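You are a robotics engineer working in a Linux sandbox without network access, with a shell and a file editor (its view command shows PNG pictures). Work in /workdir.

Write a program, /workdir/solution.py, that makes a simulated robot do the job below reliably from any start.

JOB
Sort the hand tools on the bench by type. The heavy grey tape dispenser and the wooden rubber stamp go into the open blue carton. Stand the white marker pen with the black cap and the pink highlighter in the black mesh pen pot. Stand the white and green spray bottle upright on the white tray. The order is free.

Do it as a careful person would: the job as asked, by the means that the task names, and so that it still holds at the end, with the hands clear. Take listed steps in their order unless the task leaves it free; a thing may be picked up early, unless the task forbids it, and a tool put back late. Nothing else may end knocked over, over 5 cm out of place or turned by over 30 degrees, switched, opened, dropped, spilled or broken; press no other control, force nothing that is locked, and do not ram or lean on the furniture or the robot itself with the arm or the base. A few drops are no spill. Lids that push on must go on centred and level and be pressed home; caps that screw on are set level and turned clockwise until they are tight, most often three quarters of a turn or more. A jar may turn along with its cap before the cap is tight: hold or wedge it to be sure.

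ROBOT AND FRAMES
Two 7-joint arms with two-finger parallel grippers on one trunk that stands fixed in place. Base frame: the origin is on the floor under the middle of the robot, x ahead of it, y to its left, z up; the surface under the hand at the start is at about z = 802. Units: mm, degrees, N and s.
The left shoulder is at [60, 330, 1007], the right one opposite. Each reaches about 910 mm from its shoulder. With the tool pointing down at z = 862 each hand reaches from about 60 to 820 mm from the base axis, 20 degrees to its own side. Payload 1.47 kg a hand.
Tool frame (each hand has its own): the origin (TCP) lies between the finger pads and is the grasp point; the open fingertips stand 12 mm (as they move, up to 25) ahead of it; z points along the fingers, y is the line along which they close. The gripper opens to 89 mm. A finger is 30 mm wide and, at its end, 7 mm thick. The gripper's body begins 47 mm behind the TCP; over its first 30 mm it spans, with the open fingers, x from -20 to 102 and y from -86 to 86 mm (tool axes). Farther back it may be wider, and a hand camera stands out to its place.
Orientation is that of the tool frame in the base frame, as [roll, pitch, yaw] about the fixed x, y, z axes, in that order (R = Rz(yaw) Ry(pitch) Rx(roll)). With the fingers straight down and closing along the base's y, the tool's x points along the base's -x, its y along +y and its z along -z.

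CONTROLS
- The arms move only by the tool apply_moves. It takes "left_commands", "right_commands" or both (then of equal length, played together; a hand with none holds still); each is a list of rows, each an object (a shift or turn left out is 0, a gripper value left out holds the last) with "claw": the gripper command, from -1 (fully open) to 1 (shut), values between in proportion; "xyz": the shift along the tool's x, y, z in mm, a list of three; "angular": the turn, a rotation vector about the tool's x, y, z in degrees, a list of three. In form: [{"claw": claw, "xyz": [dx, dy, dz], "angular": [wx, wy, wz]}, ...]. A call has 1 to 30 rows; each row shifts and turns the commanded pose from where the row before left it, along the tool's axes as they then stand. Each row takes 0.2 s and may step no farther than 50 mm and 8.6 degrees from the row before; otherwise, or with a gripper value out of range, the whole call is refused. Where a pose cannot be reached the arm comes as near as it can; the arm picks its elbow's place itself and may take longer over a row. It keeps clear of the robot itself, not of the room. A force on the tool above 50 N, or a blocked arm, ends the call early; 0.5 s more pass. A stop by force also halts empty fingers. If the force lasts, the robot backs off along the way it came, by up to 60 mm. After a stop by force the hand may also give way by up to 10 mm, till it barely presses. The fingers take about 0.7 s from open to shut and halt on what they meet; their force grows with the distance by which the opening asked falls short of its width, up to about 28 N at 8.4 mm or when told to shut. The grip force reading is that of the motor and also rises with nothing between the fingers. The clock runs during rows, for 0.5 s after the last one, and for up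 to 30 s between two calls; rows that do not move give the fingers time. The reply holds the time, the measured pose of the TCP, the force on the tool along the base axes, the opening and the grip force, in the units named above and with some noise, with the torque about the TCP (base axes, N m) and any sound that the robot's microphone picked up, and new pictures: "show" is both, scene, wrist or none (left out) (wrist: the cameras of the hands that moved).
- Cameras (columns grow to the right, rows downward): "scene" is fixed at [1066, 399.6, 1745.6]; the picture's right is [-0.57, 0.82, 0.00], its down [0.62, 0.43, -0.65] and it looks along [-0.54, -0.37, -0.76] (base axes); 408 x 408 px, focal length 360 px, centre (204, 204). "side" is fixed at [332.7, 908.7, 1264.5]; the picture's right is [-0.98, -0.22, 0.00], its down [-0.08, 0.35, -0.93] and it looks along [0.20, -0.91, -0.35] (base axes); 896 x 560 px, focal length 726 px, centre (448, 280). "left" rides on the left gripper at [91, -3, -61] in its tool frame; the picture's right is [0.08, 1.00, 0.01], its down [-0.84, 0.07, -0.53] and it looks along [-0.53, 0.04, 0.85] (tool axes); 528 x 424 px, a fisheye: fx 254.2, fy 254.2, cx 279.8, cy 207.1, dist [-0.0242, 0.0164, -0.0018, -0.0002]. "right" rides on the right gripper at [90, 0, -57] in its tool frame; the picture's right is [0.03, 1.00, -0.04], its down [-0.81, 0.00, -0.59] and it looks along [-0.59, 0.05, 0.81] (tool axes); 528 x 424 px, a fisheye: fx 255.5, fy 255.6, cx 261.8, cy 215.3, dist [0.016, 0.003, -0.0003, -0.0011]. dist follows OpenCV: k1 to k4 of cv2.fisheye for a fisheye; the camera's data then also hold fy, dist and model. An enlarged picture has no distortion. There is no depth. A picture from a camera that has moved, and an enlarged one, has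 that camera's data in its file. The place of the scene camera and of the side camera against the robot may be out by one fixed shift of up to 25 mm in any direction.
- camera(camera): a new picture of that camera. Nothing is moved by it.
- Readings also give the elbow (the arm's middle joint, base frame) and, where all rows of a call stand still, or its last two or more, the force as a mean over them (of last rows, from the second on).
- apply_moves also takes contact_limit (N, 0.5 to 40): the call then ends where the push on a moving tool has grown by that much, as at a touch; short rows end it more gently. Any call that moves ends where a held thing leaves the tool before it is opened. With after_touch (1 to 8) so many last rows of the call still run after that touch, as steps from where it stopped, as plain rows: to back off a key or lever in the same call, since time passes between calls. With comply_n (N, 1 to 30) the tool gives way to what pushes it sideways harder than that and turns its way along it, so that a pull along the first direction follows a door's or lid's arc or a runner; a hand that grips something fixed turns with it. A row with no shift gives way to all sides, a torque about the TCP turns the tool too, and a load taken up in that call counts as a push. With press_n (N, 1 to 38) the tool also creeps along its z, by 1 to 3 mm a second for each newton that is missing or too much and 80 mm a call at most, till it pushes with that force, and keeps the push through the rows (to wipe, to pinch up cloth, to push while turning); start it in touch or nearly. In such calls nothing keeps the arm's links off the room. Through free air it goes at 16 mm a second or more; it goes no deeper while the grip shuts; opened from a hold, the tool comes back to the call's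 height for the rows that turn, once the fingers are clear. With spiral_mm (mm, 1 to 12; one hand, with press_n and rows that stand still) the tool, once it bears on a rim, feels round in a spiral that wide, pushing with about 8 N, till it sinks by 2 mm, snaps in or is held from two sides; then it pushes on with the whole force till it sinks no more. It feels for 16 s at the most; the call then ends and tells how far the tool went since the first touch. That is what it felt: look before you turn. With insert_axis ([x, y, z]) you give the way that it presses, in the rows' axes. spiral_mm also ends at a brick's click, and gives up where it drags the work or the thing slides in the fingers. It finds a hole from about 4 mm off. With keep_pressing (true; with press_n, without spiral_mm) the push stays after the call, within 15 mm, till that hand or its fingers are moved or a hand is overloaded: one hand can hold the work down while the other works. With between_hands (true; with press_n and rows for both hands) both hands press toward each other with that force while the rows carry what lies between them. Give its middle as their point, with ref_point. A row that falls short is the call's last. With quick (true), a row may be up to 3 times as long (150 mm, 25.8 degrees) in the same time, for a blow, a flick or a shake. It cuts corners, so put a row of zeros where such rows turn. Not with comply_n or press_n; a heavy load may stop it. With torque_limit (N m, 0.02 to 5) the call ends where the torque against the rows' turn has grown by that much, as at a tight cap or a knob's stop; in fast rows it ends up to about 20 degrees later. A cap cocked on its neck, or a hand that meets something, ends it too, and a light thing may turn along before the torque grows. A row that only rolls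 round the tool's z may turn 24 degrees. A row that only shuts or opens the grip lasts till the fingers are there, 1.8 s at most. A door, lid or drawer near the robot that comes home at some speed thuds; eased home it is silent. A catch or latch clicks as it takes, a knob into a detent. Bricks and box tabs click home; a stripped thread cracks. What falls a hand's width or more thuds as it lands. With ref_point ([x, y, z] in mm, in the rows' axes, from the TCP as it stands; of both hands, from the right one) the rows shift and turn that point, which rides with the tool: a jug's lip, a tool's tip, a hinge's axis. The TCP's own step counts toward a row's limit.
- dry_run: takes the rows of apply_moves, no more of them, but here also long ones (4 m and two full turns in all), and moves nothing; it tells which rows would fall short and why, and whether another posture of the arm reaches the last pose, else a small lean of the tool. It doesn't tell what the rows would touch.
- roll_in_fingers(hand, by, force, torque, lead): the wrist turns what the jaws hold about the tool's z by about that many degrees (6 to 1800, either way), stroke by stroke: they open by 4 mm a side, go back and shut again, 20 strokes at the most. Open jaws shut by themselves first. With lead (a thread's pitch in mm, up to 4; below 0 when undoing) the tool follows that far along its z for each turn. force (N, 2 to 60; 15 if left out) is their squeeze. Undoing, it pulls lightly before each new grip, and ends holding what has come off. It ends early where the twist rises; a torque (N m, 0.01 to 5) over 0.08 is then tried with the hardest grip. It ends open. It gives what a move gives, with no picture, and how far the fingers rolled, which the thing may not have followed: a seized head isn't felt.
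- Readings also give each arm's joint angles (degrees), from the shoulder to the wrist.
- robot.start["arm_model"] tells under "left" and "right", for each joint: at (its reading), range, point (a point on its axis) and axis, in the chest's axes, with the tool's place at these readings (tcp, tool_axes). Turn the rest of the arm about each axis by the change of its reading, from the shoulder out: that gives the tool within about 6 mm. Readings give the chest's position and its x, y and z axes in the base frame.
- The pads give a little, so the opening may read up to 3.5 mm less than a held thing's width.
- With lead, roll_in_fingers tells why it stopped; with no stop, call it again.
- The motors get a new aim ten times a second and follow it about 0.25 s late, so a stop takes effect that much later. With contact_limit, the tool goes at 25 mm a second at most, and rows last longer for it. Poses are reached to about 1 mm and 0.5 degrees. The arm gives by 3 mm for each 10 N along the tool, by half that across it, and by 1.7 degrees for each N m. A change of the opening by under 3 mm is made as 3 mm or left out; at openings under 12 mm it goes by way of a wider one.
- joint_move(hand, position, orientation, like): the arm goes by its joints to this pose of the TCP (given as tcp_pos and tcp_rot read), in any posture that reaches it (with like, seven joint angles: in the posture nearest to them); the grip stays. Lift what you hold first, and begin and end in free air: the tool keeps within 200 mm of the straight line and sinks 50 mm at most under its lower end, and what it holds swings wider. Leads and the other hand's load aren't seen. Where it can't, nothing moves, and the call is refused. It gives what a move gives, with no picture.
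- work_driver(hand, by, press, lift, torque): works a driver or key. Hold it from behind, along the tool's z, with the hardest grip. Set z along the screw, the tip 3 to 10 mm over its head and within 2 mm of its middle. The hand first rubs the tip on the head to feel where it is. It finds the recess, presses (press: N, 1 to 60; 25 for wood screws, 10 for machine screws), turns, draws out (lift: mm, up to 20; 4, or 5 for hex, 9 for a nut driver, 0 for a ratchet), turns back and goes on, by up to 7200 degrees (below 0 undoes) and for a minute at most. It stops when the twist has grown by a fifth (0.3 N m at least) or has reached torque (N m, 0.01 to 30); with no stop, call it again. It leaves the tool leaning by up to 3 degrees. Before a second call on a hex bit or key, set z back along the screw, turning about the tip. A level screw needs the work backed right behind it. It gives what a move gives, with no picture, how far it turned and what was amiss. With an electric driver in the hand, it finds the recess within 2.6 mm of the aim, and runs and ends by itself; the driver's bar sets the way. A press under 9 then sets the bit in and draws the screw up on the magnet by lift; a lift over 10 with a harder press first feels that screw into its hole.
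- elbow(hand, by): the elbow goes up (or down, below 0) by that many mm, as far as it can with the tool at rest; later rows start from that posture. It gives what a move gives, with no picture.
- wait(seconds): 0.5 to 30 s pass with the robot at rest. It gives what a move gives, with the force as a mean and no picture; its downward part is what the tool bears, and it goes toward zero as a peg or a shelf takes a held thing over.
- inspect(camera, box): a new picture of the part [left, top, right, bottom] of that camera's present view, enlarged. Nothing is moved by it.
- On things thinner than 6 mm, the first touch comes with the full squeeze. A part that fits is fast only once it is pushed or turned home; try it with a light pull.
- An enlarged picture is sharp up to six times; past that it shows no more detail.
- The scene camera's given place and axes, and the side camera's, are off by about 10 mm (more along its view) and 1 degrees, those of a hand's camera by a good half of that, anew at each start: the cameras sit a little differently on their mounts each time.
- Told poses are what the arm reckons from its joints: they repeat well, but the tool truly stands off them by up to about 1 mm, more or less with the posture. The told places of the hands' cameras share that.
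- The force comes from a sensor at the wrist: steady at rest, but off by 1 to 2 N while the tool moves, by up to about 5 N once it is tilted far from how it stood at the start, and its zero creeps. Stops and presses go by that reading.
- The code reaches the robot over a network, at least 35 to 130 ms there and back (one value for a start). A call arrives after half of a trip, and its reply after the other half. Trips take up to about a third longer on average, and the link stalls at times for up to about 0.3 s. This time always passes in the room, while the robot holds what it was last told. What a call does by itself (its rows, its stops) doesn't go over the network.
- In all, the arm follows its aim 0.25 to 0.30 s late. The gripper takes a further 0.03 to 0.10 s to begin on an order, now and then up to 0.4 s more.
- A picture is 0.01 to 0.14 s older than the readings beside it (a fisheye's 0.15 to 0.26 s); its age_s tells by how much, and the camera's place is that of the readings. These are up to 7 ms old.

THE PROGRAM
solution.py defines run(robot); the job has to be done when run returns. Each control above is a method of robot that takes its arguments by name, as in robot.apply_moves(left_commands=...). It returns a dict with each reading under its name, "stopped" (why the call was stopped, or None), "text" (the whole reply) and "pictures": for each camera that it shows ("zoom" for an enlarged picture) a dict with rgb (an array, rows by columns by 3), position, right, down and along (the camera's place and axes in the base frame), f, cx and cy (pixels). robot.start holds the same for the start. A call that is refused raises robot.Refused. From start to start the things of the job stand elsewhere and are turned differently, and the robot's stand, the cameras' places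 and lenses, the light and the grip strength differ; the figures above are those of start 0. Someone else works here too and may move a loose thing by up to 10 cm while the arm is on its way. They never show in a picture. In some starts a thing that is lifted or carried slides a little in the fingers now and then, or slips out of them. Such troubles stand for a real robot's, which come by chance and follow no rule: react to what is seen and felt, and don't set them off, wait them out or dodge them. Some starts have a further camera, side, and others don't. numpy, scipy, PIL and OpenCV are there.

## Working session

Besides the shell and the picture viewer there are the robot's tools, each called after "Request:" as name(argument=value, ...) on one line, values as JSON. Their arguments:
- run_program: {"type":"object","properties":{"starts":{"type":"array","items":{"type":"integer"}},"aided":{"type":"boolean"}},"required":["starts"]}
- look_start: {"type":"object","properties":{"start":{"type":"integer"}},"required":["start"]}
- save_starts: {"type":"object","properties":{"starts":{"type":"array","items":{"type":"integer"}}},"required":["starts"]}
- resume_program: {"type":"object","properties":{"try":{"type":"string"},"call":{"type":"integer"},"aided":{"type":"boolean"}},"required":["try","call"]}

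Start 0 reads:
clock: 0.0
left_tcp_pos: [376.7, 106.9, 1209.9]
left_tcp_rot: [180.0, 0.0, 180.0]
left_force: [0.0, 0.0, 0.0]
left_torque: [0.0, 0.0, 0.0]
left_grip_width: 88.7
left_grip_force: 0.0
left_joint angles: [47.3, -11.3, -10.0, 88.2, -2.0, 103.0, -142.9]
left_elbow: [62.1, 341.1, 1303.9]
right_tcp_pos: [339.1, -195.9, 1144.7]
right_tcp_rot: [-180.0, 0.0, -180.0]
right_force: [0.0, 0.0, 0.0]
right_torque: [0.0, 0.0, 0.0]
right_grip_width: 88.7
right_grip_force: 0.1
right_joint angles: [61.4, -34.0, -22.9, 115.1, -12.6, 96.6, -139.4]
right_elbow: [19.0, -447.9, 1277.1]
chest position: [0.0, -0.0, 1007.0]
chest axes: [[1.0, -0.0003, 0.0], [0.0003, 1.0, 0.0], [0.0, 0.0, 1.0]]
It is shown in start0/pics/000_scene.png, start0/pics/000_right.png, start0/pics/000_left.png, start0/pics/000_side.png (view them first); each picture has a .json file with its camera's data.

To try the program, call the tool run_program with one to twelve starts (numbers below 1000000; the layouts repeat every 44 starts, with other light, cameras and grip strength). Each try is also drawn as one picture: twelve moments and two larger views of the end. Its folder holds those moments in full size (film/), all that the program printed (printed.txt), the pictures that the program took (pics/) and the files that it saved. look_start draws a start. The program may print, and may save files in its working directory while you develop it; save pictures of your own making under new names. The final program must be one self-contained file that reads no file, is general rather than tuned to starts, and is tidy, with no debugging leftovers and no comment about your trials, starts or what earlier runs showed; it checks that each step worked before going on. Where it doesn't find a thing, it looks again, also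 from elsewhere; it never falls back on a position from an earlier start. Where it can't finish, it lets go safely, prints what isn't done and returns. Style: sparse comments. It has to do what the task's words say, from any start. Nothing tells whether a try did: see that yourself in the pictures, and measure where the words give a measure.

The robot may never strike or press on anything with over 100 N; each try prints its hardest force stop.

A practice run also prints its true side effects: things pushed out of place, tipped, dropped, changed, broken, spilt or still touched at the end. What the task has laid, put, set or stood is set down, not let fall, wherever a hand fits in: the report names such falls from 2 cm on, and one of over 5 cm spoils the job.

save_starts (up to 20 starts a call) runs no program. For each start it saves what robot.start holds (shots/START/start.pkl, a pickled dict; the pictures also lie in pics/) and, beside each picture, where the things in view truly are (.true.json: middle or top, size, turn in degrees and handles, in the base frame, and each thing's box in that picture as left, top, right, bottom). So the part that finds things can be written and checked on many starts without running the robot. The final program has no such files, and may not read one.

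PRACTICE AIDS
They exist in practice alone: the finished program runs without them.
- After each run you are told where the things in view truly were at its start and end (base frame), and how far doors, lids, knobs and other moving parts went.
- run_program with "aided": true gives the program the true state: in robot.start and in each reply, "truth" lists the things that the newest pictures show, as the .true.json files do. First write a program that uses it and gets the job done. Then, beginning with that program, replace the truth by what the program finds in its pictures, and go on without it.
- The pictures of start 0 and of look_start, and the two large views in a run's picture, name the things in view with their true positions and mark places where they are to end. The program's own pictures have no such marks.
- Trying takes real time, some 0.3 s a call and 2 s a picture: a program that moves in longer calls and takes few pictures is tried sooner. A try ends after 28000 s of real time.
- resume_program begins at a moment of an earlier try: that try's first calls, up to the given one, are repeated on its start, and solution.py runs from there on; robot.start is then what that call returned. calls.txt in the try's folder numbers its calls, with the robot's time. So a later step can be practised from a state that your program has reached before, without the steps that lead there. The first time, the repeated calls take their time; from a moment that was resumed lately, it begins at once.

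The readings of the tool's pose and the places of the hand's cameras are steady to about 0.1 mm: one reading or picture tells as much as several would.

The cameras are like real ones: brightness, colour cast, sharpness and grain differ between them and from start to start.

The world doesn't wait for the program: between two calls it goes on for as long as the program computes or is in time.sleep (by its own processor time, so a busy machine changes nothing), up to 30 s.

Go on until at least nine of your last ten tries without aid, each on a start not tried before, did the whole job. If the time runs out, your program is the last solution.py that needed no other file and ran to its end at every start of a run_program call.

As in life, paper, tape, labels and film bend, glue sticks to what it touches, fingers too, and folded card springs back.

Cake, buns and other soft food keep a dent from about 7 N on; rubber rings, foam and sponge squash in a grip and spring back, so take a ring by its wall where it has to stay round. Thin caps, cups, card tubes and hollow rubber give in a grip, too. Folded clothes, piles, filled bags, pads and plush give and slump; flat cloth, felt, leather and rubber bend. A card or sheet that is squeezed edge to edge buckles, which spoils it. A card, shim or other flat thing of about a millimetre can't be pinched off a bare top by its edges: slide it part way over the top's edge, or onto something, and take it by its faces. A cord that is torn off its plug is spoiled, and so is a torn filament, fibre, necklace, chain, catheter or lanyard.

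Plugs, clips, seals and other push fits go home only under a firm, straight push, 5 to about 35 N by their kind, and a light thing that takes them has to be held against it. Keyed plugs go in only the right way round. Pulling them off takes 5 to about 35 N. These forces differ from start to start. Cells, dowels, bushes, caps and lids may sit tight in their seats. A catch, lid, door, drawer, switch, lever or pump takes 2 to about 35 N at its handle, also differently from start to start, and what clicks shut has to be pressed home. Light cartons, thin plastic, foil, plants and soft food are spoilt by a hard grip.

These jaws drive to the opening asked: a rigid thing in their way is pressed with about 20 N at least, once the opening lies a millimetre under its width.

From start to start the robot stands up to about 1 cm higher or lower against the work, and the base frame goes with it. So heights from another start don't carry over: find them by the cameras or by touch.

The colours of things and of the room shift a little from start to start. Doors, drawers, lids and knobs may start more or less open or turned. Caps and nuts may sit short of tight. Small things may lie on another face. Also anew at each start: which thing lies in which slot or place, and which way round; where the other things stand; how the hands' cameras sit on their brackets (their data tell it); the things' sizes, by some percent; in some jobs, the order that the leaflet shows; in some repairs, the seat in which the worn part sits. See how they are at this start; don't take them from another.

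```bash
cd /workdir; ls -laR . | head -50; for f in start0/pics/*.json; do echo $f; cat $f; echo; done; nproc; free -g; python3 -c "import cv2, scipy, numpy; print(cv2.__version__, scipy.__version__, numpy.__version__)"; pip list 2>/dev/null
```

```text
.:
total 16
drwxr-xr-x  4 agent agent 4096 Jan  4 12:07 .
drwxr-xr-x 22 root  root  4096 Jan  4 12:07 ..
drwxr-xr-x  2 agent agent 4096 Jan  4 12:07 pics
drwxr-xr-x  3 agent agent 4096 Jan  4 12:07 start0

./pics:
total 8
drwxr-xr-x 2 agent agent 4096 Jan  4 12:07 .
drwxr-xr-x 4 agent agent 4096 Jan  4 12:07 ..

./start0:
total 12
drwxr-xr-x 3 agent agent 4096 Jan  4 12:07 .
drwxr-xr-x 4 agent agent 4096 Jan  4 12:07 ..
drwxr-xr-x 2 agent agent 4096 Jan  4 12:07 pics

./start0/pics:
total 1552
drwxr-xr-x 2 agent agent   4096 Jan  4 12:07 .
drwxr-xr-x 3 agent agent   4096 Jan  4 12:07 ..
-rw-r--r-- 1 agent agent    275 Jan  1  1970 000_left.json
-rw-r--r-- 1 agent agent 277282 Jan  1  1970 000_left.png
-rw-r--r-- 1 agent agent    270 Jan  1  1970 000_right.json
-rw-r--r-- 1 agent agent 290463 Jan  1  1970 000_right.png
-rw-r--r-- 1 agent agent    196 Jan  1  1970 000_scene.json
-rw-r--r-- 1 agent agent 282452 Jan  1  1970 000_scene.png
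-rw-r--r-- 1 agent agent    197 Jan  1  1970 000_side.json
-rw-r--r-- 1 agent agent 709954 Jan  1  1970 000_side.png
start0/pics/000_left.json
{"position": [285.2, 103.3, 1271.7], "right": [-0.0795, 0.9968, -0.0088], "down": [0.8432, 0.0719, 0.5328], "along": [0.5317, 0.0349, -0.8462], "f": 254.2, "cx": 279.8, "cy": 207.1, "fy": 254.2, "dist": [-0.0242, 0.0164, -0.0018, -0.0002], "model": "fisheye", "age_s": 0.184}
start0/pics/000_right.json
{"position": [247.3, -195.7, 1202.3], "right": [-0.025, 0.999, 0.0381], "down": [0.8092, -0.0021, 0.5875], "along": [0.587, 0.0455, -0.8083], "f": 255.5, "cx": 261.8, "cy": 215.3, "fy": 255.6, "dist": [0.016, 0.003, -0.0003, -0.0011], "model": "fisheye", "age_s": 0.219}
start0/pics/000_scene.json
{"position": [1066.0, 399.6, 1745.6], "right": [-0.5696, 0.8219, 0.0], "down": [0.6237, 0.4322, -0.6513], "along": [-0.5353, -0.371, -0.7588], "f": 360.3, "cx": 204.0, "cy": 204.0, "age_s": 0.082}
start0/pics/000_side.json
{"position": [332.7, 908.7, 1264.5], "right": [-0.9764, -0.2162, 0.0], "down": [-0.0767, 0.3465, -0.9349], "along": [0.2021, -0.9128, -0.3549], "f": 725.8, "cx": 448.0, "cy": 280.0, "age_s": 0.103}
2
               total        used        free      shared  buff/cache   available
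Mem:               3           0           3           0           0           3
Swap:              0           0           0
4.12.0 1.16.1 2.3.5
```

View /workdir/start0/pics/000_scene.png

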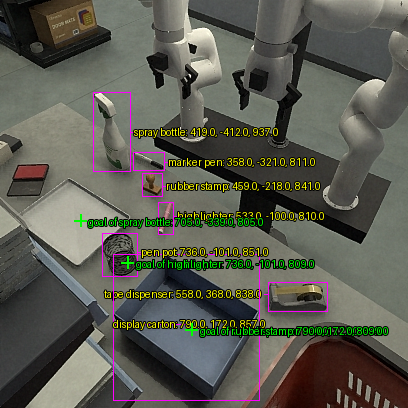

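View /workdir/start0/pics/000_right.png

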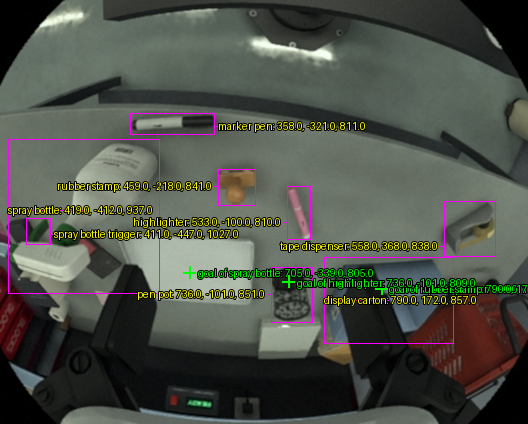

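View /workdir/start0/pics/000_left.png

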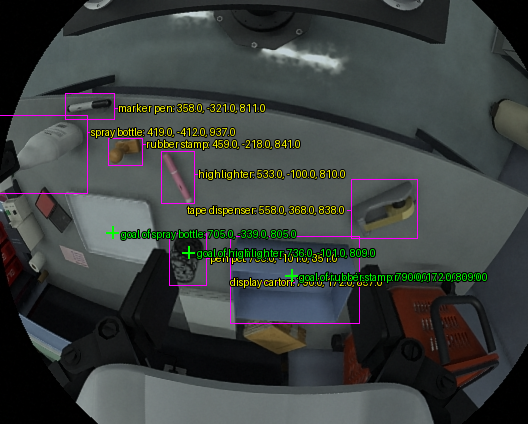

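View /workdir/start0/pics/000_side.png

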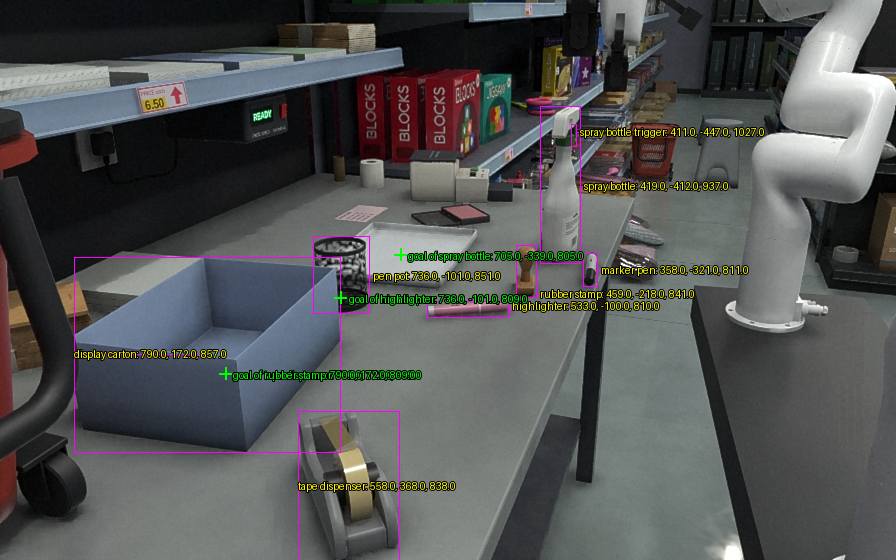

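Request:
save_starts(starts=[0,1,2,3,4,5,6,7,8,9,10,11,12,13,14,15,16,17,18,19])

```text
shots/0: start.pkl, pics/000_scene.true.json, pics/000_right.true.json, pics/000_left.true.json, pics/000_side.true.json
shots/1: start.pkl, pics/000_scene.true.json, pics/000_right.true.json, pics/000_left.true.json, pics/000_side.true.json
shots/2: start.pkl, pics/000_scene.true.json, pics/000_right.true.json, pics/000_left.true.json, pics/000_side.true.json
shots/3: start.pkl, pics/000_scene.true.json, pics/000_right.true.json, pics/000_left.true.json, pics/000_side.true.json
shots/4: start.pkl, pics/000_scene.true.json, pics/000_right.true.json, pics/000_left.true.json, pics/000_side.true.json
shots/5: start.pkl, pics/000_scene.true.json, pics/000_right.true.json, pics/000_left.true.json, pics/000_side.true.json
shots/6: start.pkl, pics/000_scene.true.json, pics/000_right.true.json, pics/000_left.true.json, pics/000_side.true.json
shots/7: start.pkl, pics/000_scene.true.json, pics/000_right.true.json, pics/000_left.true.json, pics/000_side.true.json
shots/8: start.pkl, pics/000_scene.true.json, pics/000_right.true.json, pics/000_left.true.json, pics/000_side.true.json
shots/9: start.pkl, pics/000_scene.true.json, pics/000_right.true.json, pics/000_left.true.json, pics/000_side.true.json
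shots/10: start.pkl, pics/000_scene.true.json, pics/000_right.true.json, pics/000_left.true.json, pics/000_side.true.json
shots/11: start.pkl, pics/000_scene.true.json, pics/000_right.true.json, pics/000_left.true.json, pics/000_side.true.json
shots/12: start.pkl, pics/000_scene.true.json, pics/000_right.true.json, pics/000_left.true.json, pics/000_side.true.json
shots/13: start.pkl, pics/000_scene.true.json, pics/000_right.true.json, pics/000_left.true.json, pics/000_side.true.json
shots/14: start.pkl, pics/000_scene.true.json, pics/000_right.true.json, pics/000_left.true.json, pics/000_side.true.json
shots/15: start.pkl, pics/000_scene.true.json, pics/000_right.true.json, pics/000_left.true.json, pics/000_side.true.json
shots/16: start.pkl, pics/000_scene.true.json, pics/000_right.true.json, pics/000_left.true.json, pics/000_side.true.json
shots/17: start.pkl, pics/000_scene.true.json, pics/000_right.true.json, pics/000_left.true.json, pics/000_side.true.json
shots/18: start.pkl, pics/000_scene.true.json, pics/000_right.true.json, pics/000_left.true.json, pics/000_side.true.json
shots/19: start.pkl, pics/000_scene.true.json, pics/000_right.true.json, pics/000_left.true.json, pics/000_side.true.json
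```

```bash
cd /workdir; ls -R shots/0; cat shots/0/pics/000_scene.true.json; echo; python3 -c "
import pickle
d=pickle.load(open('shots/0/start.pkl','rb'))
for k,v in d.items():
    if k=='pictures':
        for c,p in v.items(): print(c,{a:(b.shape if hasattr(b,'shape') else b) for a,b in p.items()})
    else: print(k,repr(v))
"
```

```text
shots/0:
pics
start.pkl

shots/0/pics:
000_left.json
000_left.png
000_left.true.json
000_right.json
000_right.png
000_right.true.json
000_scene.json
000_scene.png
000_scene.true.json
000_side.json
000_side.png
000_side.true.json
{"time_s": 0.0, "things": [{"name": "tape dispenser", "centre": [558.0, 368.0, 838.0], "size": [150.0, 58.0, 72.0], "yaw": 124.0, "tilt": 0, "foot_top_z": [802.0, 874.0], "box": [268, 282, 327, 311]}, {"name": "display carton", "centre": [790.0, 172.0, 857.0], "size": [200.0, 280.0, 110.0], "yaw": 0.0, "tilt": 0, "foot_top_z": [802.0, 912.0], "box": [113, 254, 259, 400]}, {"name": "rubber stamp", "centre": [459.0, -218.0, 841.0], "size": [62.0, 32.0, 78.0], "yaw": -84.0, "tilt": 0, "foot_top_z": [802.0, 880.0], "handles": [[459.0, -218.0, 863.0]], "box": [142, 173, 162, 196]}, {"name": "spray bottle", "centre": [419.0, -412.0, 937.0], "size": [111.0, 58.0, 270.0], "yaw": 76.0, "tilt": 0, "foot_top_z": [802.0, 1072.0], "box": [93, 92, 130, 171]}, {"name": "weighing tray", "top": [705.0, -339.0, 805.0], "size": [290.0, 216.0], "yaw": 88.0}, {"name": "marker pen", "centre": [358.0, -321.0, 811.0], "size": [135.0, 20.0, 18.0], "yaw": 90.0, "tilt": 0, "foot_top_z": [802.0, 820.0], "box": [133, 152, 164, 170]}, {"name": "pen pot", "centre": [736.0, -101.0, 851.0], "size": [80.0, 80.0, 98.0], "yaw": 126.0, "tilt": 0, "foot_top_z": [802.0, 900.0], "box": [102, 233, 137, 276]}, {"name": "highlighter", "centre": [533.0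, -100.0, 810.0], "size": [122.0, 17.0, 17.0], "yaw": -158.0, "tilt": 0, "foot_top_z": [802.0, 819.0], "box": [158, 202, 173, 234]}, {"name": "spray bottle trigger", "centre": [411.0, -447.0, 1027.0], "handles": [[409.0, -454.0, 1022.0]], "moves": "turns", "axis": [0.97, -0.24, 0.0], "pivot": [412.0, -443.0, 1050.0], "now": -0.0, "shut_open": [0.0, 20.0]}]}
stopped None
text 'clock: 0.0\nleft_tcp_pos: [376.7, 106.9, 1209.9]\nleft_tcp_rot: [180.0, 0.0, 180.0]\nleft_force: [0.0, 0.0, 0.0]\nleft_torque: [0.0, 0.0, 0.0]\nleft_grip_width: 88.7\nleft_grip_force: 0.0\nleft_joint angles: [47.3, -11.3, -10.0, 88.2, -2.0, 103.0, -142.9]\nleft_elbow: [62.1, 341.1, 1303.9]\nright_tcp_pos: [339.1, -195.9, 1144.7]\nright_tcp_rot: [-180.0, 0.0, -180.0]\nright_force: [0.0, 0.0, 0.0]\nright_torque: [0.0, 0.0, 0.0]\nright_grip_width: 88.7\nright_grip_force: 0.1\nright_joint angles: [61.4, -34.0, -22.9, 115.1, -12.6, 96.6, -139.4]\nright_elbow: [19.0, -447.9, 1277.1]\nchest position: [0.0, -0.0, 1007.0]\nchest axes: [[1.0, -0.0003, 0.0], [0.0003, 1.0, 0.0], [0.0, 0.0, 1.0]]'
clock 0.0
left_tcp_pos [376.7, 106.9, 1209.9]
left_tcp_rot [180.0, 0.0, 180.0]
left_force [0.0, 0.0, 0.0]
left_torque [0.0, 0.0, 0.0]
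left_grip_width 88.7
left_grip_force 0.0
left_joint angles [47.3, -11.3, -10.0, 88.2, -2.0, 103.0, -142.9]
left_elbow [62.1, 341.1, 1303.9]
right_tcp_pos [339.1, -195.9, 1144.7]
right_tcp_rot [-180.0, 0.0, -180.0]
right_force [0.0, 0.0, 0.0]
right_torque [0.0, 0.0, 0.0]
right_grip_width 88.7
right_grip_force 0.1
right_joint angles [61.4, -34.0, -22.9, 115.1, -12.6, 96.6, -139.4]
right_elbow [19.0, -447.9, 1277.1]
chest position [0.0, -0.0, 1007.0]
chest axes [[1.0, -0.0003, 0.0], [0.0003, 1.0, 0.0], [0.0, 0.0, 1.0]]
scene {'position': (3,), 'right': (3,), 'down': (3,), 'along': (3,), 'f': 360.3, 'cx': 204.0, 'cy': 204.0, 'age_s': 0.082, 'rgb': (408, 408, 3)}
right {'position': (3,), 'right': (3,), 'down': (3,), 'along': (3,), 'f': 255.5, 'cx': 261.8, 'cy': 215.3, 'fy': 255.6, 'dist': (4,), 'model': 'fisheye', 'age_s': 0.219, 'rgb': (424, 528, 3)}
left {'position': (3,), 'right': (3,), 'down': (3,), 'along': (3,), 'f': 254.2, 'cx': 279.8, 'cy': 207.1, 'fy': 254.2, 'dist': (4,), 'model': 'fisheye', 'age_s': 0.184, 'rgb': (424, 528, 3)}
side {'position': (3,), 'right': (3,), 'down': (3,), 'along': (3,), 'f': 725.8, 'cx': 448.0, 'cy': 280.0, 'age_s': 0.103, 'rgb': (560, 896, 3)}
arm_model {'left': {'at': [47.26, -11.34, -9.95, 88.2, -1.96, 102.97, -142.94], 'range': [[-175.0, 175.0], [-116.0, 118.0], [-175.0, 175.0], [-3.0, 181.0], [-175.0, 175.0], [-95.0, 178.0], [-175.0, 175.0]], 'point': [[60.0, 330.0, 0.0], [60.0, 330.0, 0.0], [20.9, 372.3, 287.3], [62.0, 341.2, 297.4], [316.1, 152.8, 449.8], [316.1, 152.8, 449.8], [376.7, 106.9, 352.8]], 'axis': [[0.0, 0.0, -1.0], [0.7345, 0.6786, 0.0], [0.1335, -0.1445, -0.9805], [0.6084, 0.7929, -0.034], [-0.7778, 0.5871, -0.2244], [0.6026, 0.798, -0.0006], [0.0003, 0.0005, 1.0]], 'slides': [False, False, False, False, False, False, False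], 'tcp': [376.7, 106.9, 203.0], 'tool_axes': [[-1.0, -0.0001, 0.0003], [-0.0001, 1.0, -0.0005], [-0.0003, -0.0005, -1.0]]}, 'right': {'at': [61.42, -33.98, -22.92, 115.1, -12.6, 96.57, -139.42], 'range': [[-175.0, 175.0], [-116.0, 118.0], [-175.0, 175.0], [-3.0, 181.0], [-175.0, 175.0], [-95.0, 178.0], [-175.0, 175.0]], 'point': [[60.0, -330.0, 0.0], [60.0, -330.0, 0.0], [-18.3, -473.8, 243.0], [18.8, -448.4, 270.0], [281.5, -245.4, 384.3], [281.5, -245.4, 384.3], [339.1, -195.8, 287.3]], 'axis': [[0.0, 0.0, 1.0], [-0.8781, 0.4784, 0.0], [-0.2674, -0.4908, 0.8292], [-0.6543, 0.7242, 0.2177], [0.754, 0.6468, 0.1145], [-0.6512, 0.7589, 0.0011], [-0.0006, 0.0009, -1.0]], 'slides': [False, False, False, False, False, False, False], 'tcp': [339.0, -195.7, 137.5], 'tool_axes': [[-1.0, -0.001, 0.0006], [-0.001, 1.0, 0.0009], [-0.0006, 0.0009, -1.0]]}}
```

Request:
save_starts(starts=[20,21,22,23,24,25,26,27,28,29,30,31,32,33,34,35,36,37,38,39])

```text
shots/20: start.pkl, pics/000_scene.true.json, pics/000_right.true.json, pics/000_left.true.json, pics/000_side.true.json
shots/21: start.pkl, pics/000_scene.true.json, pics/000_right.true.json, pics/000_left.true.json, pics/000_side.true.json
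shots/22: start.pkl, pics/000_scene.true.json, pics/000_right.true.json, pics/000_left.true.json, pics/000_side.true.json
shots/23: start.pkl, pics/000_scene.true.json, pics/000_right.true.json, pics/000_left.true.json, pics/000_side.true.json
shots/24: start.pkl, pics/000_scene.true.json, pics/000_right.true.json, pics/000_left.true.json, pics/000_side.true.json
shots/25: start.pkl, pics/000_scene.true.json, pics/000_right.true.json, pics/000_left.true.json, pics/000_side.true.json
shots/26: start.pkl, pics/000_scene.true.json, pics/000_right.true.json, pics/000_left.true.json, pics/000_side.true.json
shots/27: start.pkl, pics/000_scene.true.json, pics/000_right.true.json, pics/000_left.true.json, pics/000_side.true.json
shots/28: start.pkl, pics/000_scene.true.json, pics/000_right.true.json, pics/000_left.true.json, pics/000_side.true.json
shots/29: start.pkl, pics/000_scene.true.json, pics/000_right.true.json, pics/000_left.true.json, pics/000_side.true.json
shots/30: start.pkl, pics/000_scene.true.json, pics/000_right.true.json, pics/000_left.true.json, pics/000_side.true.json
shots/31: start.pkl, pics/000_scene.true.json, pics/000_right.true.json, pics/000_left.true.json, pics/000_side.true.json
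shots/32: start.pkl, pics/000_scene.true.json, pics/000_right.true.json, pics/000_left.true.json, pics/000_side.true.json
shots/33: start.pkl, pics/000_scene.true.json, pics/000_right.true.json, pics/000_left.true.json, pics/000_side.true.json
shots/34: start.pkl, pics/000_scene.true.json, pics/000_right.true.json, pics/000_left.true.json, pics/000_side.true.json
shots/35: start.pkl, pics/000_scene.true.json, pics/000_right.true.json, pics/000_left.true.json, pics/000_side.true.json
shots/36: start.pkl, pics/000_scene.true.json, pics/000_right.true.json, pics/000_left.true.json, pics/000_side.true.json
shots/37: start.pkl, pics/000_scene.true.json, pics/000_right.true.json, pics/000_left.true.json, pics/000_side.true.json
shots/38: start.pkl, pics/000_scene.true.json, pics/000_right.true.json, pics/000_left.true.json, pics/000_side.true.json
shots/39: start.pkl, pics/000_scene.true.json, pics/000_right.true.json, pics/000_left.true.json, pics/000_side.true.json
```

Request:
save_starts(starts=[40,41,42,43,44,45,46,47,48,49,50,51,52,53,54,55,56,57,58,59])

```text
shots/40: start.pkl, pics/000_scene.true.json, pics/000_right.true.json, pics/000_left.true.json, pics/000_side.true.json
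shots/41: start.pkl, pics/000_scene.true.json, pics/000_right.true.json, pics/000_left.true.json, pics/000_side.true.json
shots/42: start.pkl, pics/000_scene.true.json, pics/000_right.true.json, pics/000_left.true.json, pics/000_side.true.json
shots/43: start.pkl, pics/000_scene.true.json, pics/000_right.true.json, pics/000_left.true.json, pics/000_side.true.json
shots/44: start.pkl, pics/000_scene.true.json, pics/000_right.true.json, pics/000_left.true.json, pics/000_side.true.json
shots/45: start.pkl, pics/000_scene.true.json, pics/000_right.true.json, pics/000_left.true.json, pics/000_side.true.json
shots/46: start.pkl, pics/000_scene.true.json, pics/000_right.true.json, pics/000_left.true.json, pics/000_side.true.json
shots/47: start.pkl, pics/000_scene.true.json, pics/000_right.true.json, pics/000_left.true.json, pics/000_side.true.json
shots/48: start.pkl, pics/000_scene.true.json, pics/000_right.true.json, pics/000_left.true.json, pics/000_side.true.json
shots/49: start.pkl, pics/000_scene.true.json, pics/000_right.true.json, pics/000_left.true.json, pics/000_side.true.json
shots/50: start.pkl, pics/000_scene.true.json, pics/000_right.true.json, pics/000_left.true.json, pics/000_side.true.json
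shots/51: start.pkl, pics/000_scene.true.json, pics/000_right.true.json, pics/000_left.true.json, pics/000_side.true.json
shots/52: start.pkl, pics/000_scene.true.json, pics/000_right.true.json, pics/000_left.true.json, pics/000_side.true.json
shots/53: start.pkl, pics/000_scene.true.json, pics/000_right.true.json, pics/000_left.true.json, pics/000_side.true.json
shots/54: start.pkl, pics/000_scene.true.json, pics/000_right.true.json, pics/000_left.true.json, pics/000_side.true.json
shots/55: start.pkl, pics/000_scene.true.json, pics/000_right.true.json, pics/000_left.true.json, pics/000_side.true.json
shots/56: start.pkl, pics/000_scene.true.json, pics/000_right.true.json, pics/000_left.true.json, pics/000_side.true.json
shots/57: start.pkl, pics/000_scene.true.json, pics/000_right.true.json, pics/000_left.true.json, pics/000_side.true.json
shots/58: start.pkl, pics/000_scene.true.json, pics/000_right.true.json, pics/000_left.true.json, pics/000_side.true.json
shots/59: start.pkl, pics/000_scene.true.json, pics/000_right.true.json, pics/000_left.true.json, pics/000_side.true.json
```

```bash
cd /workdir; mkdir -p dev; cat > dev/tr.py <<'E'
import json,glob,pickle,numpy as np
def truth(s):
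    T={}
    for f in sorted(glob.glob(f'/workdir/shots/{s}/pics/*.true.json')):
        for t in json.load(open(f))['things']:
            T.setdefault(t['name'],t)
    return T
def start(s): return pickle.load(open(f'/workdir/shots/{s}/start.pkl','rb'))
E
cd dev; python3 -c "
from tr import *
names=set()
for s in range(60): names|=set(truth(s))
print(names)
for n in sorted(names):
    if 'trigger' in n: continue
    print(n)
    for s in range(48):
        t=truth(s).get(n)
        if t: print('  ',s,[int(v) for v in t.get('centre',t.get('top'))],[int(v) for v in t.get('size')],int(t.get('yaw')),t.get('tilt'),t.get('foot_top_z',[''])[0])
"
```

```text
{'bench basket front handle', 'bench basket pull handle', 'spray bottle', 'display carton', 'marker pen', 'weighing tray', 'highlighter', 'pen pot', 'bench basket front left wheel', 'spray bottle trigger', 'rubber stamp', 'tape dispenser'}
bench basket front handleTraceback (most recent call last):
  File "<string>", line 11, in <module>
    if t: print('  ',s,[int(v) for v in t.get('centre',t.get('top'))],[int(v) for v in t.get('size')],int(t.get('yaw')),t.get('tilt'),t.get('foot_top_z',[''])[0])
                                                                                       ~~~~~^^^^^^^^
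TypeError: 'NoneType' object is not iterable
```

```bash
cd /workdir/dev; python3 -c "
from tr import *
import cv2
for s in range(60):
    d=start(s); print(s,list(d['pictures']),d['left_tcp_pos'],d['left_tcp_rot'],d['right_tcp_pos'],d['right_tcp_rot'],d['chest position'],d['pictures']['scene']['position'],d['pictures']['scene']['f'],d['pictures']['scene']['rgb'].shape, d['pictures']['side']['position'] if 'side' in d['pictures'] else '')
for k in range(3):
    ims=[start(s)['pictures']['scene']['rgb'] for s in range(k*16,k*16+16)]
    M=np.vstack([np.hstack(ims[i*4:i*4+4]) for i in range(4)])
    cv2.imwrite(f'sc{k}.png',M[:,:,::-1])
"
```

```text
0 ['scene', 'right', 'left', 'side'] [376.7, 106.9, 1209.9] [180.0, 0.0, 180.0] [339.1, -195.9, 1144.7] [-180.0, 0.0, -180.0] [0.0, -0.0, 1007.0] [1066.   399.6 1745.6] 360.3 (408, 408, 3) [ 332.7  908.7 1264.5]
1 ['scene', 'right', 'left', 'side'] [357.7, 293.7, 1190.4] [-180.0, 0.0, -179.9] [380.8, -91.6, 1160.9] [180.0, 0.0, 180.0] [0.0, 0.1, 1007.1] [ 857.1  564.3 1667. ] 366.8 (408, 408, 3) [-153.7 1088.4 1345.2]
2 ['scene', 'right', 'left', 'side'] [355.8, 164.6, 1172.6] [-180.0, 0.1, -179.9] [374.1, -115.7, 1189.8] [180.0, 0.0, -179.9] [0.0, -0.1, 1007.1] [ 359.1 1016.8 1776.5] 560.5 (408, 408, 3) [ 210.2  858.3 1211.3]
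3 ['scene', 'right', 'left', 'side'] [402.6, 228.5, 1144.9] [-180.0, 0.0, -180.0] [380.7, -90.5, 1180.0] [180.0, 0.0, -180.0] [0.0, -0.2, 1007.1] [ 687.9 -803.2 1603.8] 400.1 (408, 408, 3) [ 231.2  936.9 1249.6]
4 ['scene', 'right', 'left', 'side'] [310.8, 238.1, 1171.9] [180.0, 0.0, 180.0] [376.4, -108.5, 1202.2] [180.0, 0.0, 180.0] [-0.1, -0.1, 1006.9] [ 955.   988.6 1860.9] 522.8 (408, 408, 3) [ 308.7 1302.5 1433.7]
5 ['scene', 'right', 'left', 'side'] [335.7, 201.8, 1231.6] [180.0, 0.0, -180.0] [375.4, -112.5, 1177.3] [179.9, 0.1, -180.0] [0.0, -0.0, 1007.0] [ 624.2  724.1 1767.9] 447.7 (408, 408, 3) [  96.8  842.8 1413.7]
6 ['scene', 'right', 'left', 'side'] [337.6, 316.6, 1215.8] [-180.0, 0.0, -180.0] [319.0, -32.4, 1136.3] [180.0, 0.0, -180.0] [0.1, -0.1, 1006.8] [ 984.2  535.7 1780.4] 355.1 (408, 408, 3) [  46.   971.4 1218.9]
7 ['scene', 'right', 'left', 'side'] [333.4, 320.8, 1123.7] [180.0, 0.0, -180.0] [319.8, 10.5, 1220.6] [180.0, 0.0, -179.9] [-0.0, 0.1, 1006.9] [ 690.5 -634.1 1486.7] 416.5 (408, 408, 3) [ 126.4 -981.7 1461.3]
8 ['scene', 'right', 'left', 'side'] [302.5, 247.7, 1187.4] [-179.9, -0.1, 179.9] [319.2, -17.6, 1228.2] [-180.0, -0.2, -179.9] [-0.1, -0.3, 1007.0] [ 316.4  921.9 1626.6] 414.3 (408, 408, 3) [ 902.5 -672.1 1346. ]
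9 ['scene', 'right', 'left', 'side'] [346.0, 183.7, 1203.8] [-180.0, 0.0, -180.0] [384.2, -76.0, 1171.8] [180.0, 0.0, 180.0] [0.1, -0.1, 1007.2] [ 701.2  903.  1664.3] 454.1 (408, 408, 3) [  75.1 -817.  1396.9]
10 ['scene', 'right', 'left', 'side'] [330.3, 210.2, 1214.6] [-180.0, 0.0, 180.0] [372.4, -122.9, 1134.8] [-180.0, 0.1, 179.9] [-0.1, 0.0, 1007.0] [1024.8 -611.3 1593.8] 350.3 (408, 408, 3) [ 178.5  977.2 1237.9]
11 ['scene', 'right', 'left', 'side'] [376.4, 108.5, 1146.3] [179.9, -0.1, 180.0] [339.8, -195.0, 1149.0] [-179.9, 0.0, 179.9] [-0.1, -0.0, 1007.0] [ 832.7 -802.  1588.4] 392.3 (408, 408, 3) [ 155.1  797.7 1380.9]
12 ['scene', 'right', 'left', 'side'] [362.5, 148.7, 1203.0] [179.9, -0.1, -179.9] [347.8, -180.2, 1203.8] [-180.0, 0.0, -179.9] [-0.0, -0.1, 1006.8] [ 761.8  487.8 1764.2] 382.7 (408, 408, 3) [  79.9 1124.2 1193.8]
13 ['scene', 'right', 'left', 'side'] [344.6, 186.4, 1158.7] [179.9, 0.0, 179.9] [379.3, -98.7, 1189.7] [-179.9, 0.1, 179.9] [-0.1, -0.1, 1007.0] [ 230.4  665.4 1714.2] 391.2 (408, 408, 3) [  15.7 -711.  1147.9]
14 ['scene', 'right', 'left', 'side'] [360.7, 594.2, 1118.8] [180.0, 0.0, 180.0] [357.0, -162.7, 1138.9] [-180.0, 0.1, 180.0] [-0.0, 0.0, 1006.9] [ 665.9  893.7 1589.9] 419.9 (408, 408, 3) [  350.6 -1337.   1532. ]
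15 ['scene', 'right', 'left', 'side'] [398.1, 236.5, 1122.6] [-180.0, 0.0, 179.8] [383.3, -80.3, 1218.8] [-180.0, 0.0, 180.0] [-0.1, -0.0, 1007.0] [ 591.2 -810.4 1486.7] 416.4 (408, 408, 3) [  -60.9 -1061.9  1443.5]
16 ['scene', 'right', 'left', 'side'] [349.1, 303.1, 1175.5] [180.0, 0.1, 179.9] [386.4, -63.5, 1214.1] [179.9, 0.0, 180.0] [-0.1, -0.1, 1007.0] [ 961.   541.5 1673.8] 373.4 (408, 408, 3) [ 224.5 1213.  1446.9]
17 ['scene', 'right', 'left', 'side'] [392.0, 246.4, 1177.7] [180.0, 0.0, 180.0] [374.6, -114.5, 1146.7] [-180.0, 0.0, 179.9] [-0.1, -0.1, 1007.1] [ 297.9  964.4 1471.6] 459.2 (408, 408, 3) [  45.9 -677.9 1278.1]
18 ['scene', 'right', 'left', 'side'] [361.2, 151.9, 1188.0] [180.0, 0.0, -179.9] [330.5, -209.9, 1211.8] [-180.0, 0.1, -180.0] [0.2, 0.1, 1007.0] [1010.   683.7 2099.7] 486.5 (408, 408, 3) [  360.1 -1008.3  1338.2]
19 ['scene', 'right', 'left', 'side'] [294.9, 257.7, 1186.3] [-179.9, 0.1, 180.0] [388.2, -50.2, 1132.4] [-180.0, 0.0, -180.0] [0.1, 0.1, 1007.1] [ 783.5  784.4 1820.9] 426.2 (408, 408, 3) [ 368.8 1135.9 1325.7]
20 ['scene', 'right', 'left', 'side'] [341.5, 192.4, 1135.8] [-180.0, 0.0, -179.9] [382.7, -81.0, 1171.0] [-180.0, 0.1, -180.0] [0.1, 0.1, 1007.0] [ 998.1 -487.9 1727.1] 469.5 (408, 408, 3) [  94.6  819.4 1337.6]
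21 ['scene', 'right', 'left', 'side'] [373.7, 116.9, 1138.4] [179.9, 0.1, -179.9] [351.7, -172.1, 1150.5] [-179.9, -0.1, 180.0] [-0.0, 0.2, 1007.0] [ 743.1  531.1 1819.4] 420.5 (408, 408, 3) [ 340.9  934.3 1281.3]
22 ['scene', 'right', 'left', 'side'] [301.3, 249.9, 1213.3] [180.0, 0.0, -180.0] [319.2, -27.2, 1223.0] [-180.0, 0.0, -180.0] [0.0, -0.0, 1007.1] [ 691.4  804.8 1682.8] 402.6 (408, 408, 3) [ 169.5  996.3 1206. ]
23 ['scene', 'right', 'left', 'side'] [351.9, 171.7, 1126.2] [180.0, 0.0, -179.9] [373.0, -116.9, 1189.1] [-180.0, -0.2, 180.0] [-0.1, 0.0, 1006.9] [ 836.2  504.2 1609.1] 356.1 (408, 408, 3) [ 354.5  776.8 1331. ]
24 ['scene', 'right', 'left', 'side'] [355.8, 163.5, 1166.6] [180.0, 0.0, 180.0] [336.4, -201.3, 1166.5] [-179.9, 0.2, 179.9] [-0.0, 0.1, 1006.8] [ 714.6  555.8 1692.4] 366.4 (408, 408, 3) [ 422.8 -994.1 1332.9]
25 ['scene', 'right', 'left', 'side'] [357.4, 158.6, 1187.9] [179.9, -0.2, 179.9] [375.7, -110.8, 1164.7] [180.0, 0.0, 180.0] [-0.1, 0.0, 1007.1] [ 639.4  841.4 1669.2] 381.8 (408, 408, 3) [ 176.4  923.1 1247.1]
26 ['scene', 'right', 'left', 'side'] [372.0, 121.6, 1143.8] [-179.9, -0.1, -179.9] [358.3, -159.3, 1157.1] [-179.7, 0.1, -179.6] [-0.2, 0.0, 1007.1] [ 801.   553.  1649.3] 434.4 (408, 408, 3) [ 158.2  768.1 1233.5]
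27 ['scene', 'right', 'left', 'side'] [348.8, 180.0, 1128.3] [-179.9, 0.0, -179.8] [371.4, -123.2, 1184.9] [180.0, 0.0, -180.0] [-0.0, -0.0, 1006.9] [ 455.5  820.5 1537.6] 460.0 (408, 408, 3) [ 180.9 -958.5 1253.5]
28 ['scene', 'right', 'left', 'side'] [307.8, 345.6, 1219.8] [-180.0, 0.0, -179.9] [392.6, 8.0, 1144.0] [179.9, 0.0, 179.9] [0.1, 0.0, 1006.9] [ 805.4 -569.4 1641.4] 362.1 (408, 408, 3) [  48.3  903.6 1306. ]
29 ['scene', 'right', 'left', 'side'] [363.3, 145.4, 1131.7] [180.0, 0.0, 180.0] [373.7, -116.6, 1227.4] [-180.0, 0.0, 180.0] [-0.1, 0.0, 1006.9] [ 592.5  523.1 1735.6] 389.3 (408, 408, 3) [ 390.   827.8 1202. ]
30 ['scene', 'right', 'left', 'side'] [363.9, 287.1, 1149.8] [-179.8, 0.0, -180.0] [384.2, -75.3, 1168.3] [-180.0, 0.0, 180.0] [0.0, -0.0, 1006.9] [ 841.9  600.7 1742.4] 335.4 (408, 408, 3) [ -39.7  809.  1262.7]
31 ['scene', 'right', 'left', 'side'] [336.4, 200.4, 1218.3] [-180.0, 0.0, 179.9] [374.9, -110.1, 1162.9] [-180.0, 0.0, -179.9] [-0.1, -0.1, 1006.8] [ 610.3  918.7 1564.8] 378.2 (408, 408, 3) [ 577.  -914.3 1417.1]
32 ['scene', 'right', 'left', 'side'] [326.3, 216.4, 1232.4] [180.0, 0.0, -179.9] [316.8, -43.1, 1219.7] [180.0, 0.0, -179.9] [0.1, 0.1, 1007.0] [ 681.9 -815.9 1542.8] 387.7 (408, 408, 3) [ 430.6  997.2 1345. ]
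33 ['scene', 'right', 'left', 'side'] [68.0, 730.4, 1206.4] [-180.0, 0.0, 180.0] [389.9, 33.1, 1128.2] [180.0, 0.0, -179.9] [-0.0, -0.0, 1007.1] [  60.1 1133.7 1766. ] 558.9 (408, 408, 3) [ 643.9 -603.9 1360.5]
34 ['scene', 'right', 'left', 'side'] [352.1, 170.5, 1214.6] [-180.0, 0.1, -180.0] [360.6, -153.2, 1160.7] [-180.0, 0.0, 180.0] [0.1, -0.0, 1007.0] [ 435.1 -927.9 1549.8] 339.1 (408, 408, 3) [ -39.9  804.1 1167.2]
35 ['scene', 'right', 'left', 'side'] [360.8, 152.5, 1155.9] [180.0, 0.0, -180.0] [349.8, -176.3, 1163.9] [180.0, 0.0, 179.9] [-0.1, -0.1, 1007.1] [ 940.2 -697.7 1536.6] 518.2 (408, 408, 3) [ 183.4  831.9 1332.8]
36 ['scene', 'right', 'left', 'side'] [359.2, 156.4, 1192.3] [179.9, 0.0, -180.0] [358.5, -159.4, 1205.6] [179.9, 0.0, -179.9] [-0.0, -0.1, 1006.9] [ 801.3  651.9 1712.6] 359.8 (408, 408, 3) [ 438.7 1195.5 1558.3]
37 ['scene', 'right', 'left', 'side'] [352.6, 172.5, 1166.9] [180.0, 0.1, -179.9] [359.3, -154.8, 1226.6] [180.0, 0.0, -180.0] [0.1, -0.0, 1007.0] [ 668.6 -670.8 1603. ] 388.4 (408, 408, 3) [ 326.2  887.  1250.1]
38 ['scene', 'right', 'left', 'side'] [336.7, 199.9, 1173.8] [-179.9, 0.0, -179.9] [374.6, -112.5, 1145.6] [-179.9, -0.1, 179.9] [0.1, -0.2, 1007.0] [ 703.2  580.9 1725.4] 378.4 (408, 408, 3) [ 227.6  811.8 1350.1]
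39 ['scene', 'right', 'left', 'side'] [369.6, 129.3, 1166.5] [-180.0, 0.0, -180.0] [356.6, -162.3, 1151.8] [-180.0, 0.0, 180.0] [0.1, -0.1, 1007.0] [ 933.9  357.7 1758.2] 392.7 (408, 408, 3) [ 836.2 -874.5 1335.8]
40 ['scene', 'right', 'left', 'side'] [340.2, 194.5, 1186.0] [-180.0, 0.0, 180.0] [371.5, -123.9, 1192.3] [180.0, 0.0, -180.0] [-0.1, 0.3, 1006.9] [ 389.4  826.5 1517.9] 411.0 (408, 408, 3) [ 168.7 1596.9 1595.3]
41 ['scene', 'right', 'left', 'side'] [315.9, 231.0, 1223.6] [180.0, -0.1, 180.0] [385.5, -69.3, 1141.1] [-180.0, 0.0, 180.0] [0.0, -0.0, 1007.0] [ 849.1 -705.7 1736.7] 480.8 (408, 408, 3) [ 412.5 1039.2 1365.1]
42 ['scene', 'right', 'left', 'side'] [357.7, 156.8, 1140.0] [179.9, -0.1, -180.0] [365.7, -139.8, 1160.8] [180.0, 0.0, -180.0] [-0.1, 0.2, 1006.9] [ 907.4 -715.7 1558.7] 377.5 (408, 408, 3) [ 230.8 -852.2 1289.1]
43 ['scene', 'right', 'left', 'side'] [365.5, 140.9, 1153.5] [-180.0, 0.1, -179.8] [356.5, -162.2, 1152.6] [180.0, 0.0, -179.9] [-0.2, -0.0, 1006.9] [ 810.9  678.1 1536.2] 345.4 (408, 408, 3) [ 296.5  778.1 1293. ]
44 ['scene', 'right', 'left', 'side'] [377.2, 105.8, 1188.8] [180.0, -0.1, -180.0] [336.7, -200.0, 1217.7] [-180.0, 0.0, 180.0] [-0.0, -0.0, 1006.9] [1000.   450.8 1762.8] 358.4 (408, 408, 3) [ 337.5  907.1 1283.6]
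45 ['scene', 'right', 'left', 'side'] [327.1, 215.4, 1152.7] [180.0, 0.0, 180.0] [316.6, -51.5, 1223.7] [-179.9, -0.1, 180.0] [-0.0, -0.0, 1007.0] [ 866.5  475.3 1738.7] 368.8 (408, 408, 3) [ 369.1  943.8 1277.2]
46 ['scene', 'right', 'left', 'side'] [370.2, 128.9, 1181.4] [179.9, -0.1, -180.0] [366.6, -137.6, 1147.2] [180.0, 0.0, -180.0] [-0.1, 0.1, 1007.0] [ 919.4 -718.1 1553.5] 372.2 (408, 408, 3) [  38.7  779.1 1219.2]
47 ['scene', 'right', 'left', 'side'] [327.5, 213.8, 1214.7] [-179.9, 0.1, 179.9] [372.0, -122.8, 1160.6] [-180.0, 0.0, 180.0] [0.1, 0.0, 1007.0] [ 658.8  625.2 1814.2] 407.2 (408, 408, 3) [ 191.8  914.2 1298.9]
48 ['scene', 'right', 'left', 'side'] [333.0, 205.6, 1185.9] [179.9, 0.0, 180.0] [316.1, -51.9, 1230.3] [180.0, 0.0, 180.0] [0.0, 0.0, 1007.0] [ 798.7  816.4 1590.7] 409.8 (408, 408, 3) [  771.3 -1222.   1531.5]
49 ['scene', 'right', 'left', 'side'] [324.9, 218.9, 1208.6] [-180.0, -0.1, -180.0] [317.9, -41.3, 1142.8] [-180.0, 0.0, -179.9] [0.1, 0.1, 1007.0] [ 628.1  631.2 1825.4] 437.1 (408, 408, 3) [ 221.5  898.  1409.9]
50 ['scene', 'right', 'left', 'side'] [420.8, 468.3, 1180.3] [180.0, 0.0, -180.0] [389.3, -42.5, 1183.3] [-180.0, 0.0, 180.0] [0.1, 0.1, 1007.0] [1047.5  562.8 1703.2] 346.5 (408, 408, 3) [  93.  1280.1 1520.1]
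51 ['scene', 'right', 'left', 'side'] [298.2, 254.4, 1163.4] [179.9, 0.0, -180.0] [390.9, 12.1, 1172.1] [-179.9, 0.0, -179.9] [-0.1, -0.1, 1006.9] [ 973.1  730.4 1646. ] 399.1 (408, 408, 3) [ 592.5 -753.2 1158.7]
52 ['scene', 'right', 'left', 'side'] [439.8, 469.8, 1130.7] [-179.9, 0.0, 180.0] [320.6, 1.9, 1225.4] [-180.0, 0.0, 180.0] [0.1, 0.1, 1007.1] [ 456.3 -949.4 1658.7] 560.5 (408, 408, 3) [ -56.6  825.9 1388.5]
53 ['scene', 'right', 'left', 'side'] [330.4, 210.4, 1157.2] [-180.0, 0.0, -180.0] [381.1, -89.7, 1187.3] [-180.0, 0.0, 180.0] [0.2, -0.0, 1007.0] [ 597.8  813.1 1768. ] 494.9 (408, 408, 3) [ -43.8 -765.4 1315.8]
54 ['scene', 'right', 'left', 'side'] [344.0, 186.3, 1173.2] [-179.9, 0.1, 179.9] [381.2, -86.0, 1164.2] [179.9, -0.1, -180.0] [-0.2, 0.0, 1006.9] [ 391.9 -788.3 1503.4] 331.6 (408, 408, 3) [ 186.   946.5 1324.2]
55 ['scene', 'right', 'left', 'side'] [370.8, 125.7, 1231.5] [-180.0, 0.0, -180.0] [345.5, -184.8, 1174.5] [180.0, 0.1, -180.0] [0.1, -0.1, 1007.0] [ 827.8 -875.5 1509.4] 379.8 (408, 408, 3) [ 335.5  931.9 1213.2]
56 ['scene', 'right', 'left', 'side'] [374.2, 115.3, 1144.8] [180.0, 0.0, -179.9] [352.2, -170.4, 1196.6] [180.0, -0.1, -179.9] [-0.0, -0.1, 1006.9] [ 640.9  582.1 1700.5] 383.0 (408, 408, 3) [ 263.3  814.6 1185.5]
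57 ['scene', 'right', 'left', 'side'] [295.6, 653.9, 1129.5] [-180.0, 0.0, -180.0] [458.0, -63.9, 1160.6] [180.0, 0.0, -180.0] [0.0, 0.1, 1007.0] [ 909.5 1051.9 2032.1] 467.4 (408, 408, 3) [-105.9  908.4 1215.7]
58 ['scene', 'right', 'left', 'side'] [357.5, 161.2, 1157.4] [179.9, -0.1, -179.8] [342.8, -189.8, 1122.0] [-179.9, -0.1, -180.0] [-0.1, 0.0, 1007.0] [ 819.4 -824.9 1607.4] 376.1 (408, 408, 3) [ 183.9  667.9 1320.1]
59 ['scene', 'right', 'left', 'side'] [326.7, 214.8, 1218.3] [-179.9, 0.0, 179.9] [384.0, -73.7, 1116.8] [179.9, 0.0, 180.0] [0.0, 0.1, 1007.0] [ 842.5 -681.3 1594.2] 360.8 (408, 408, 3) [  91.8  895.5 1230.6]
```

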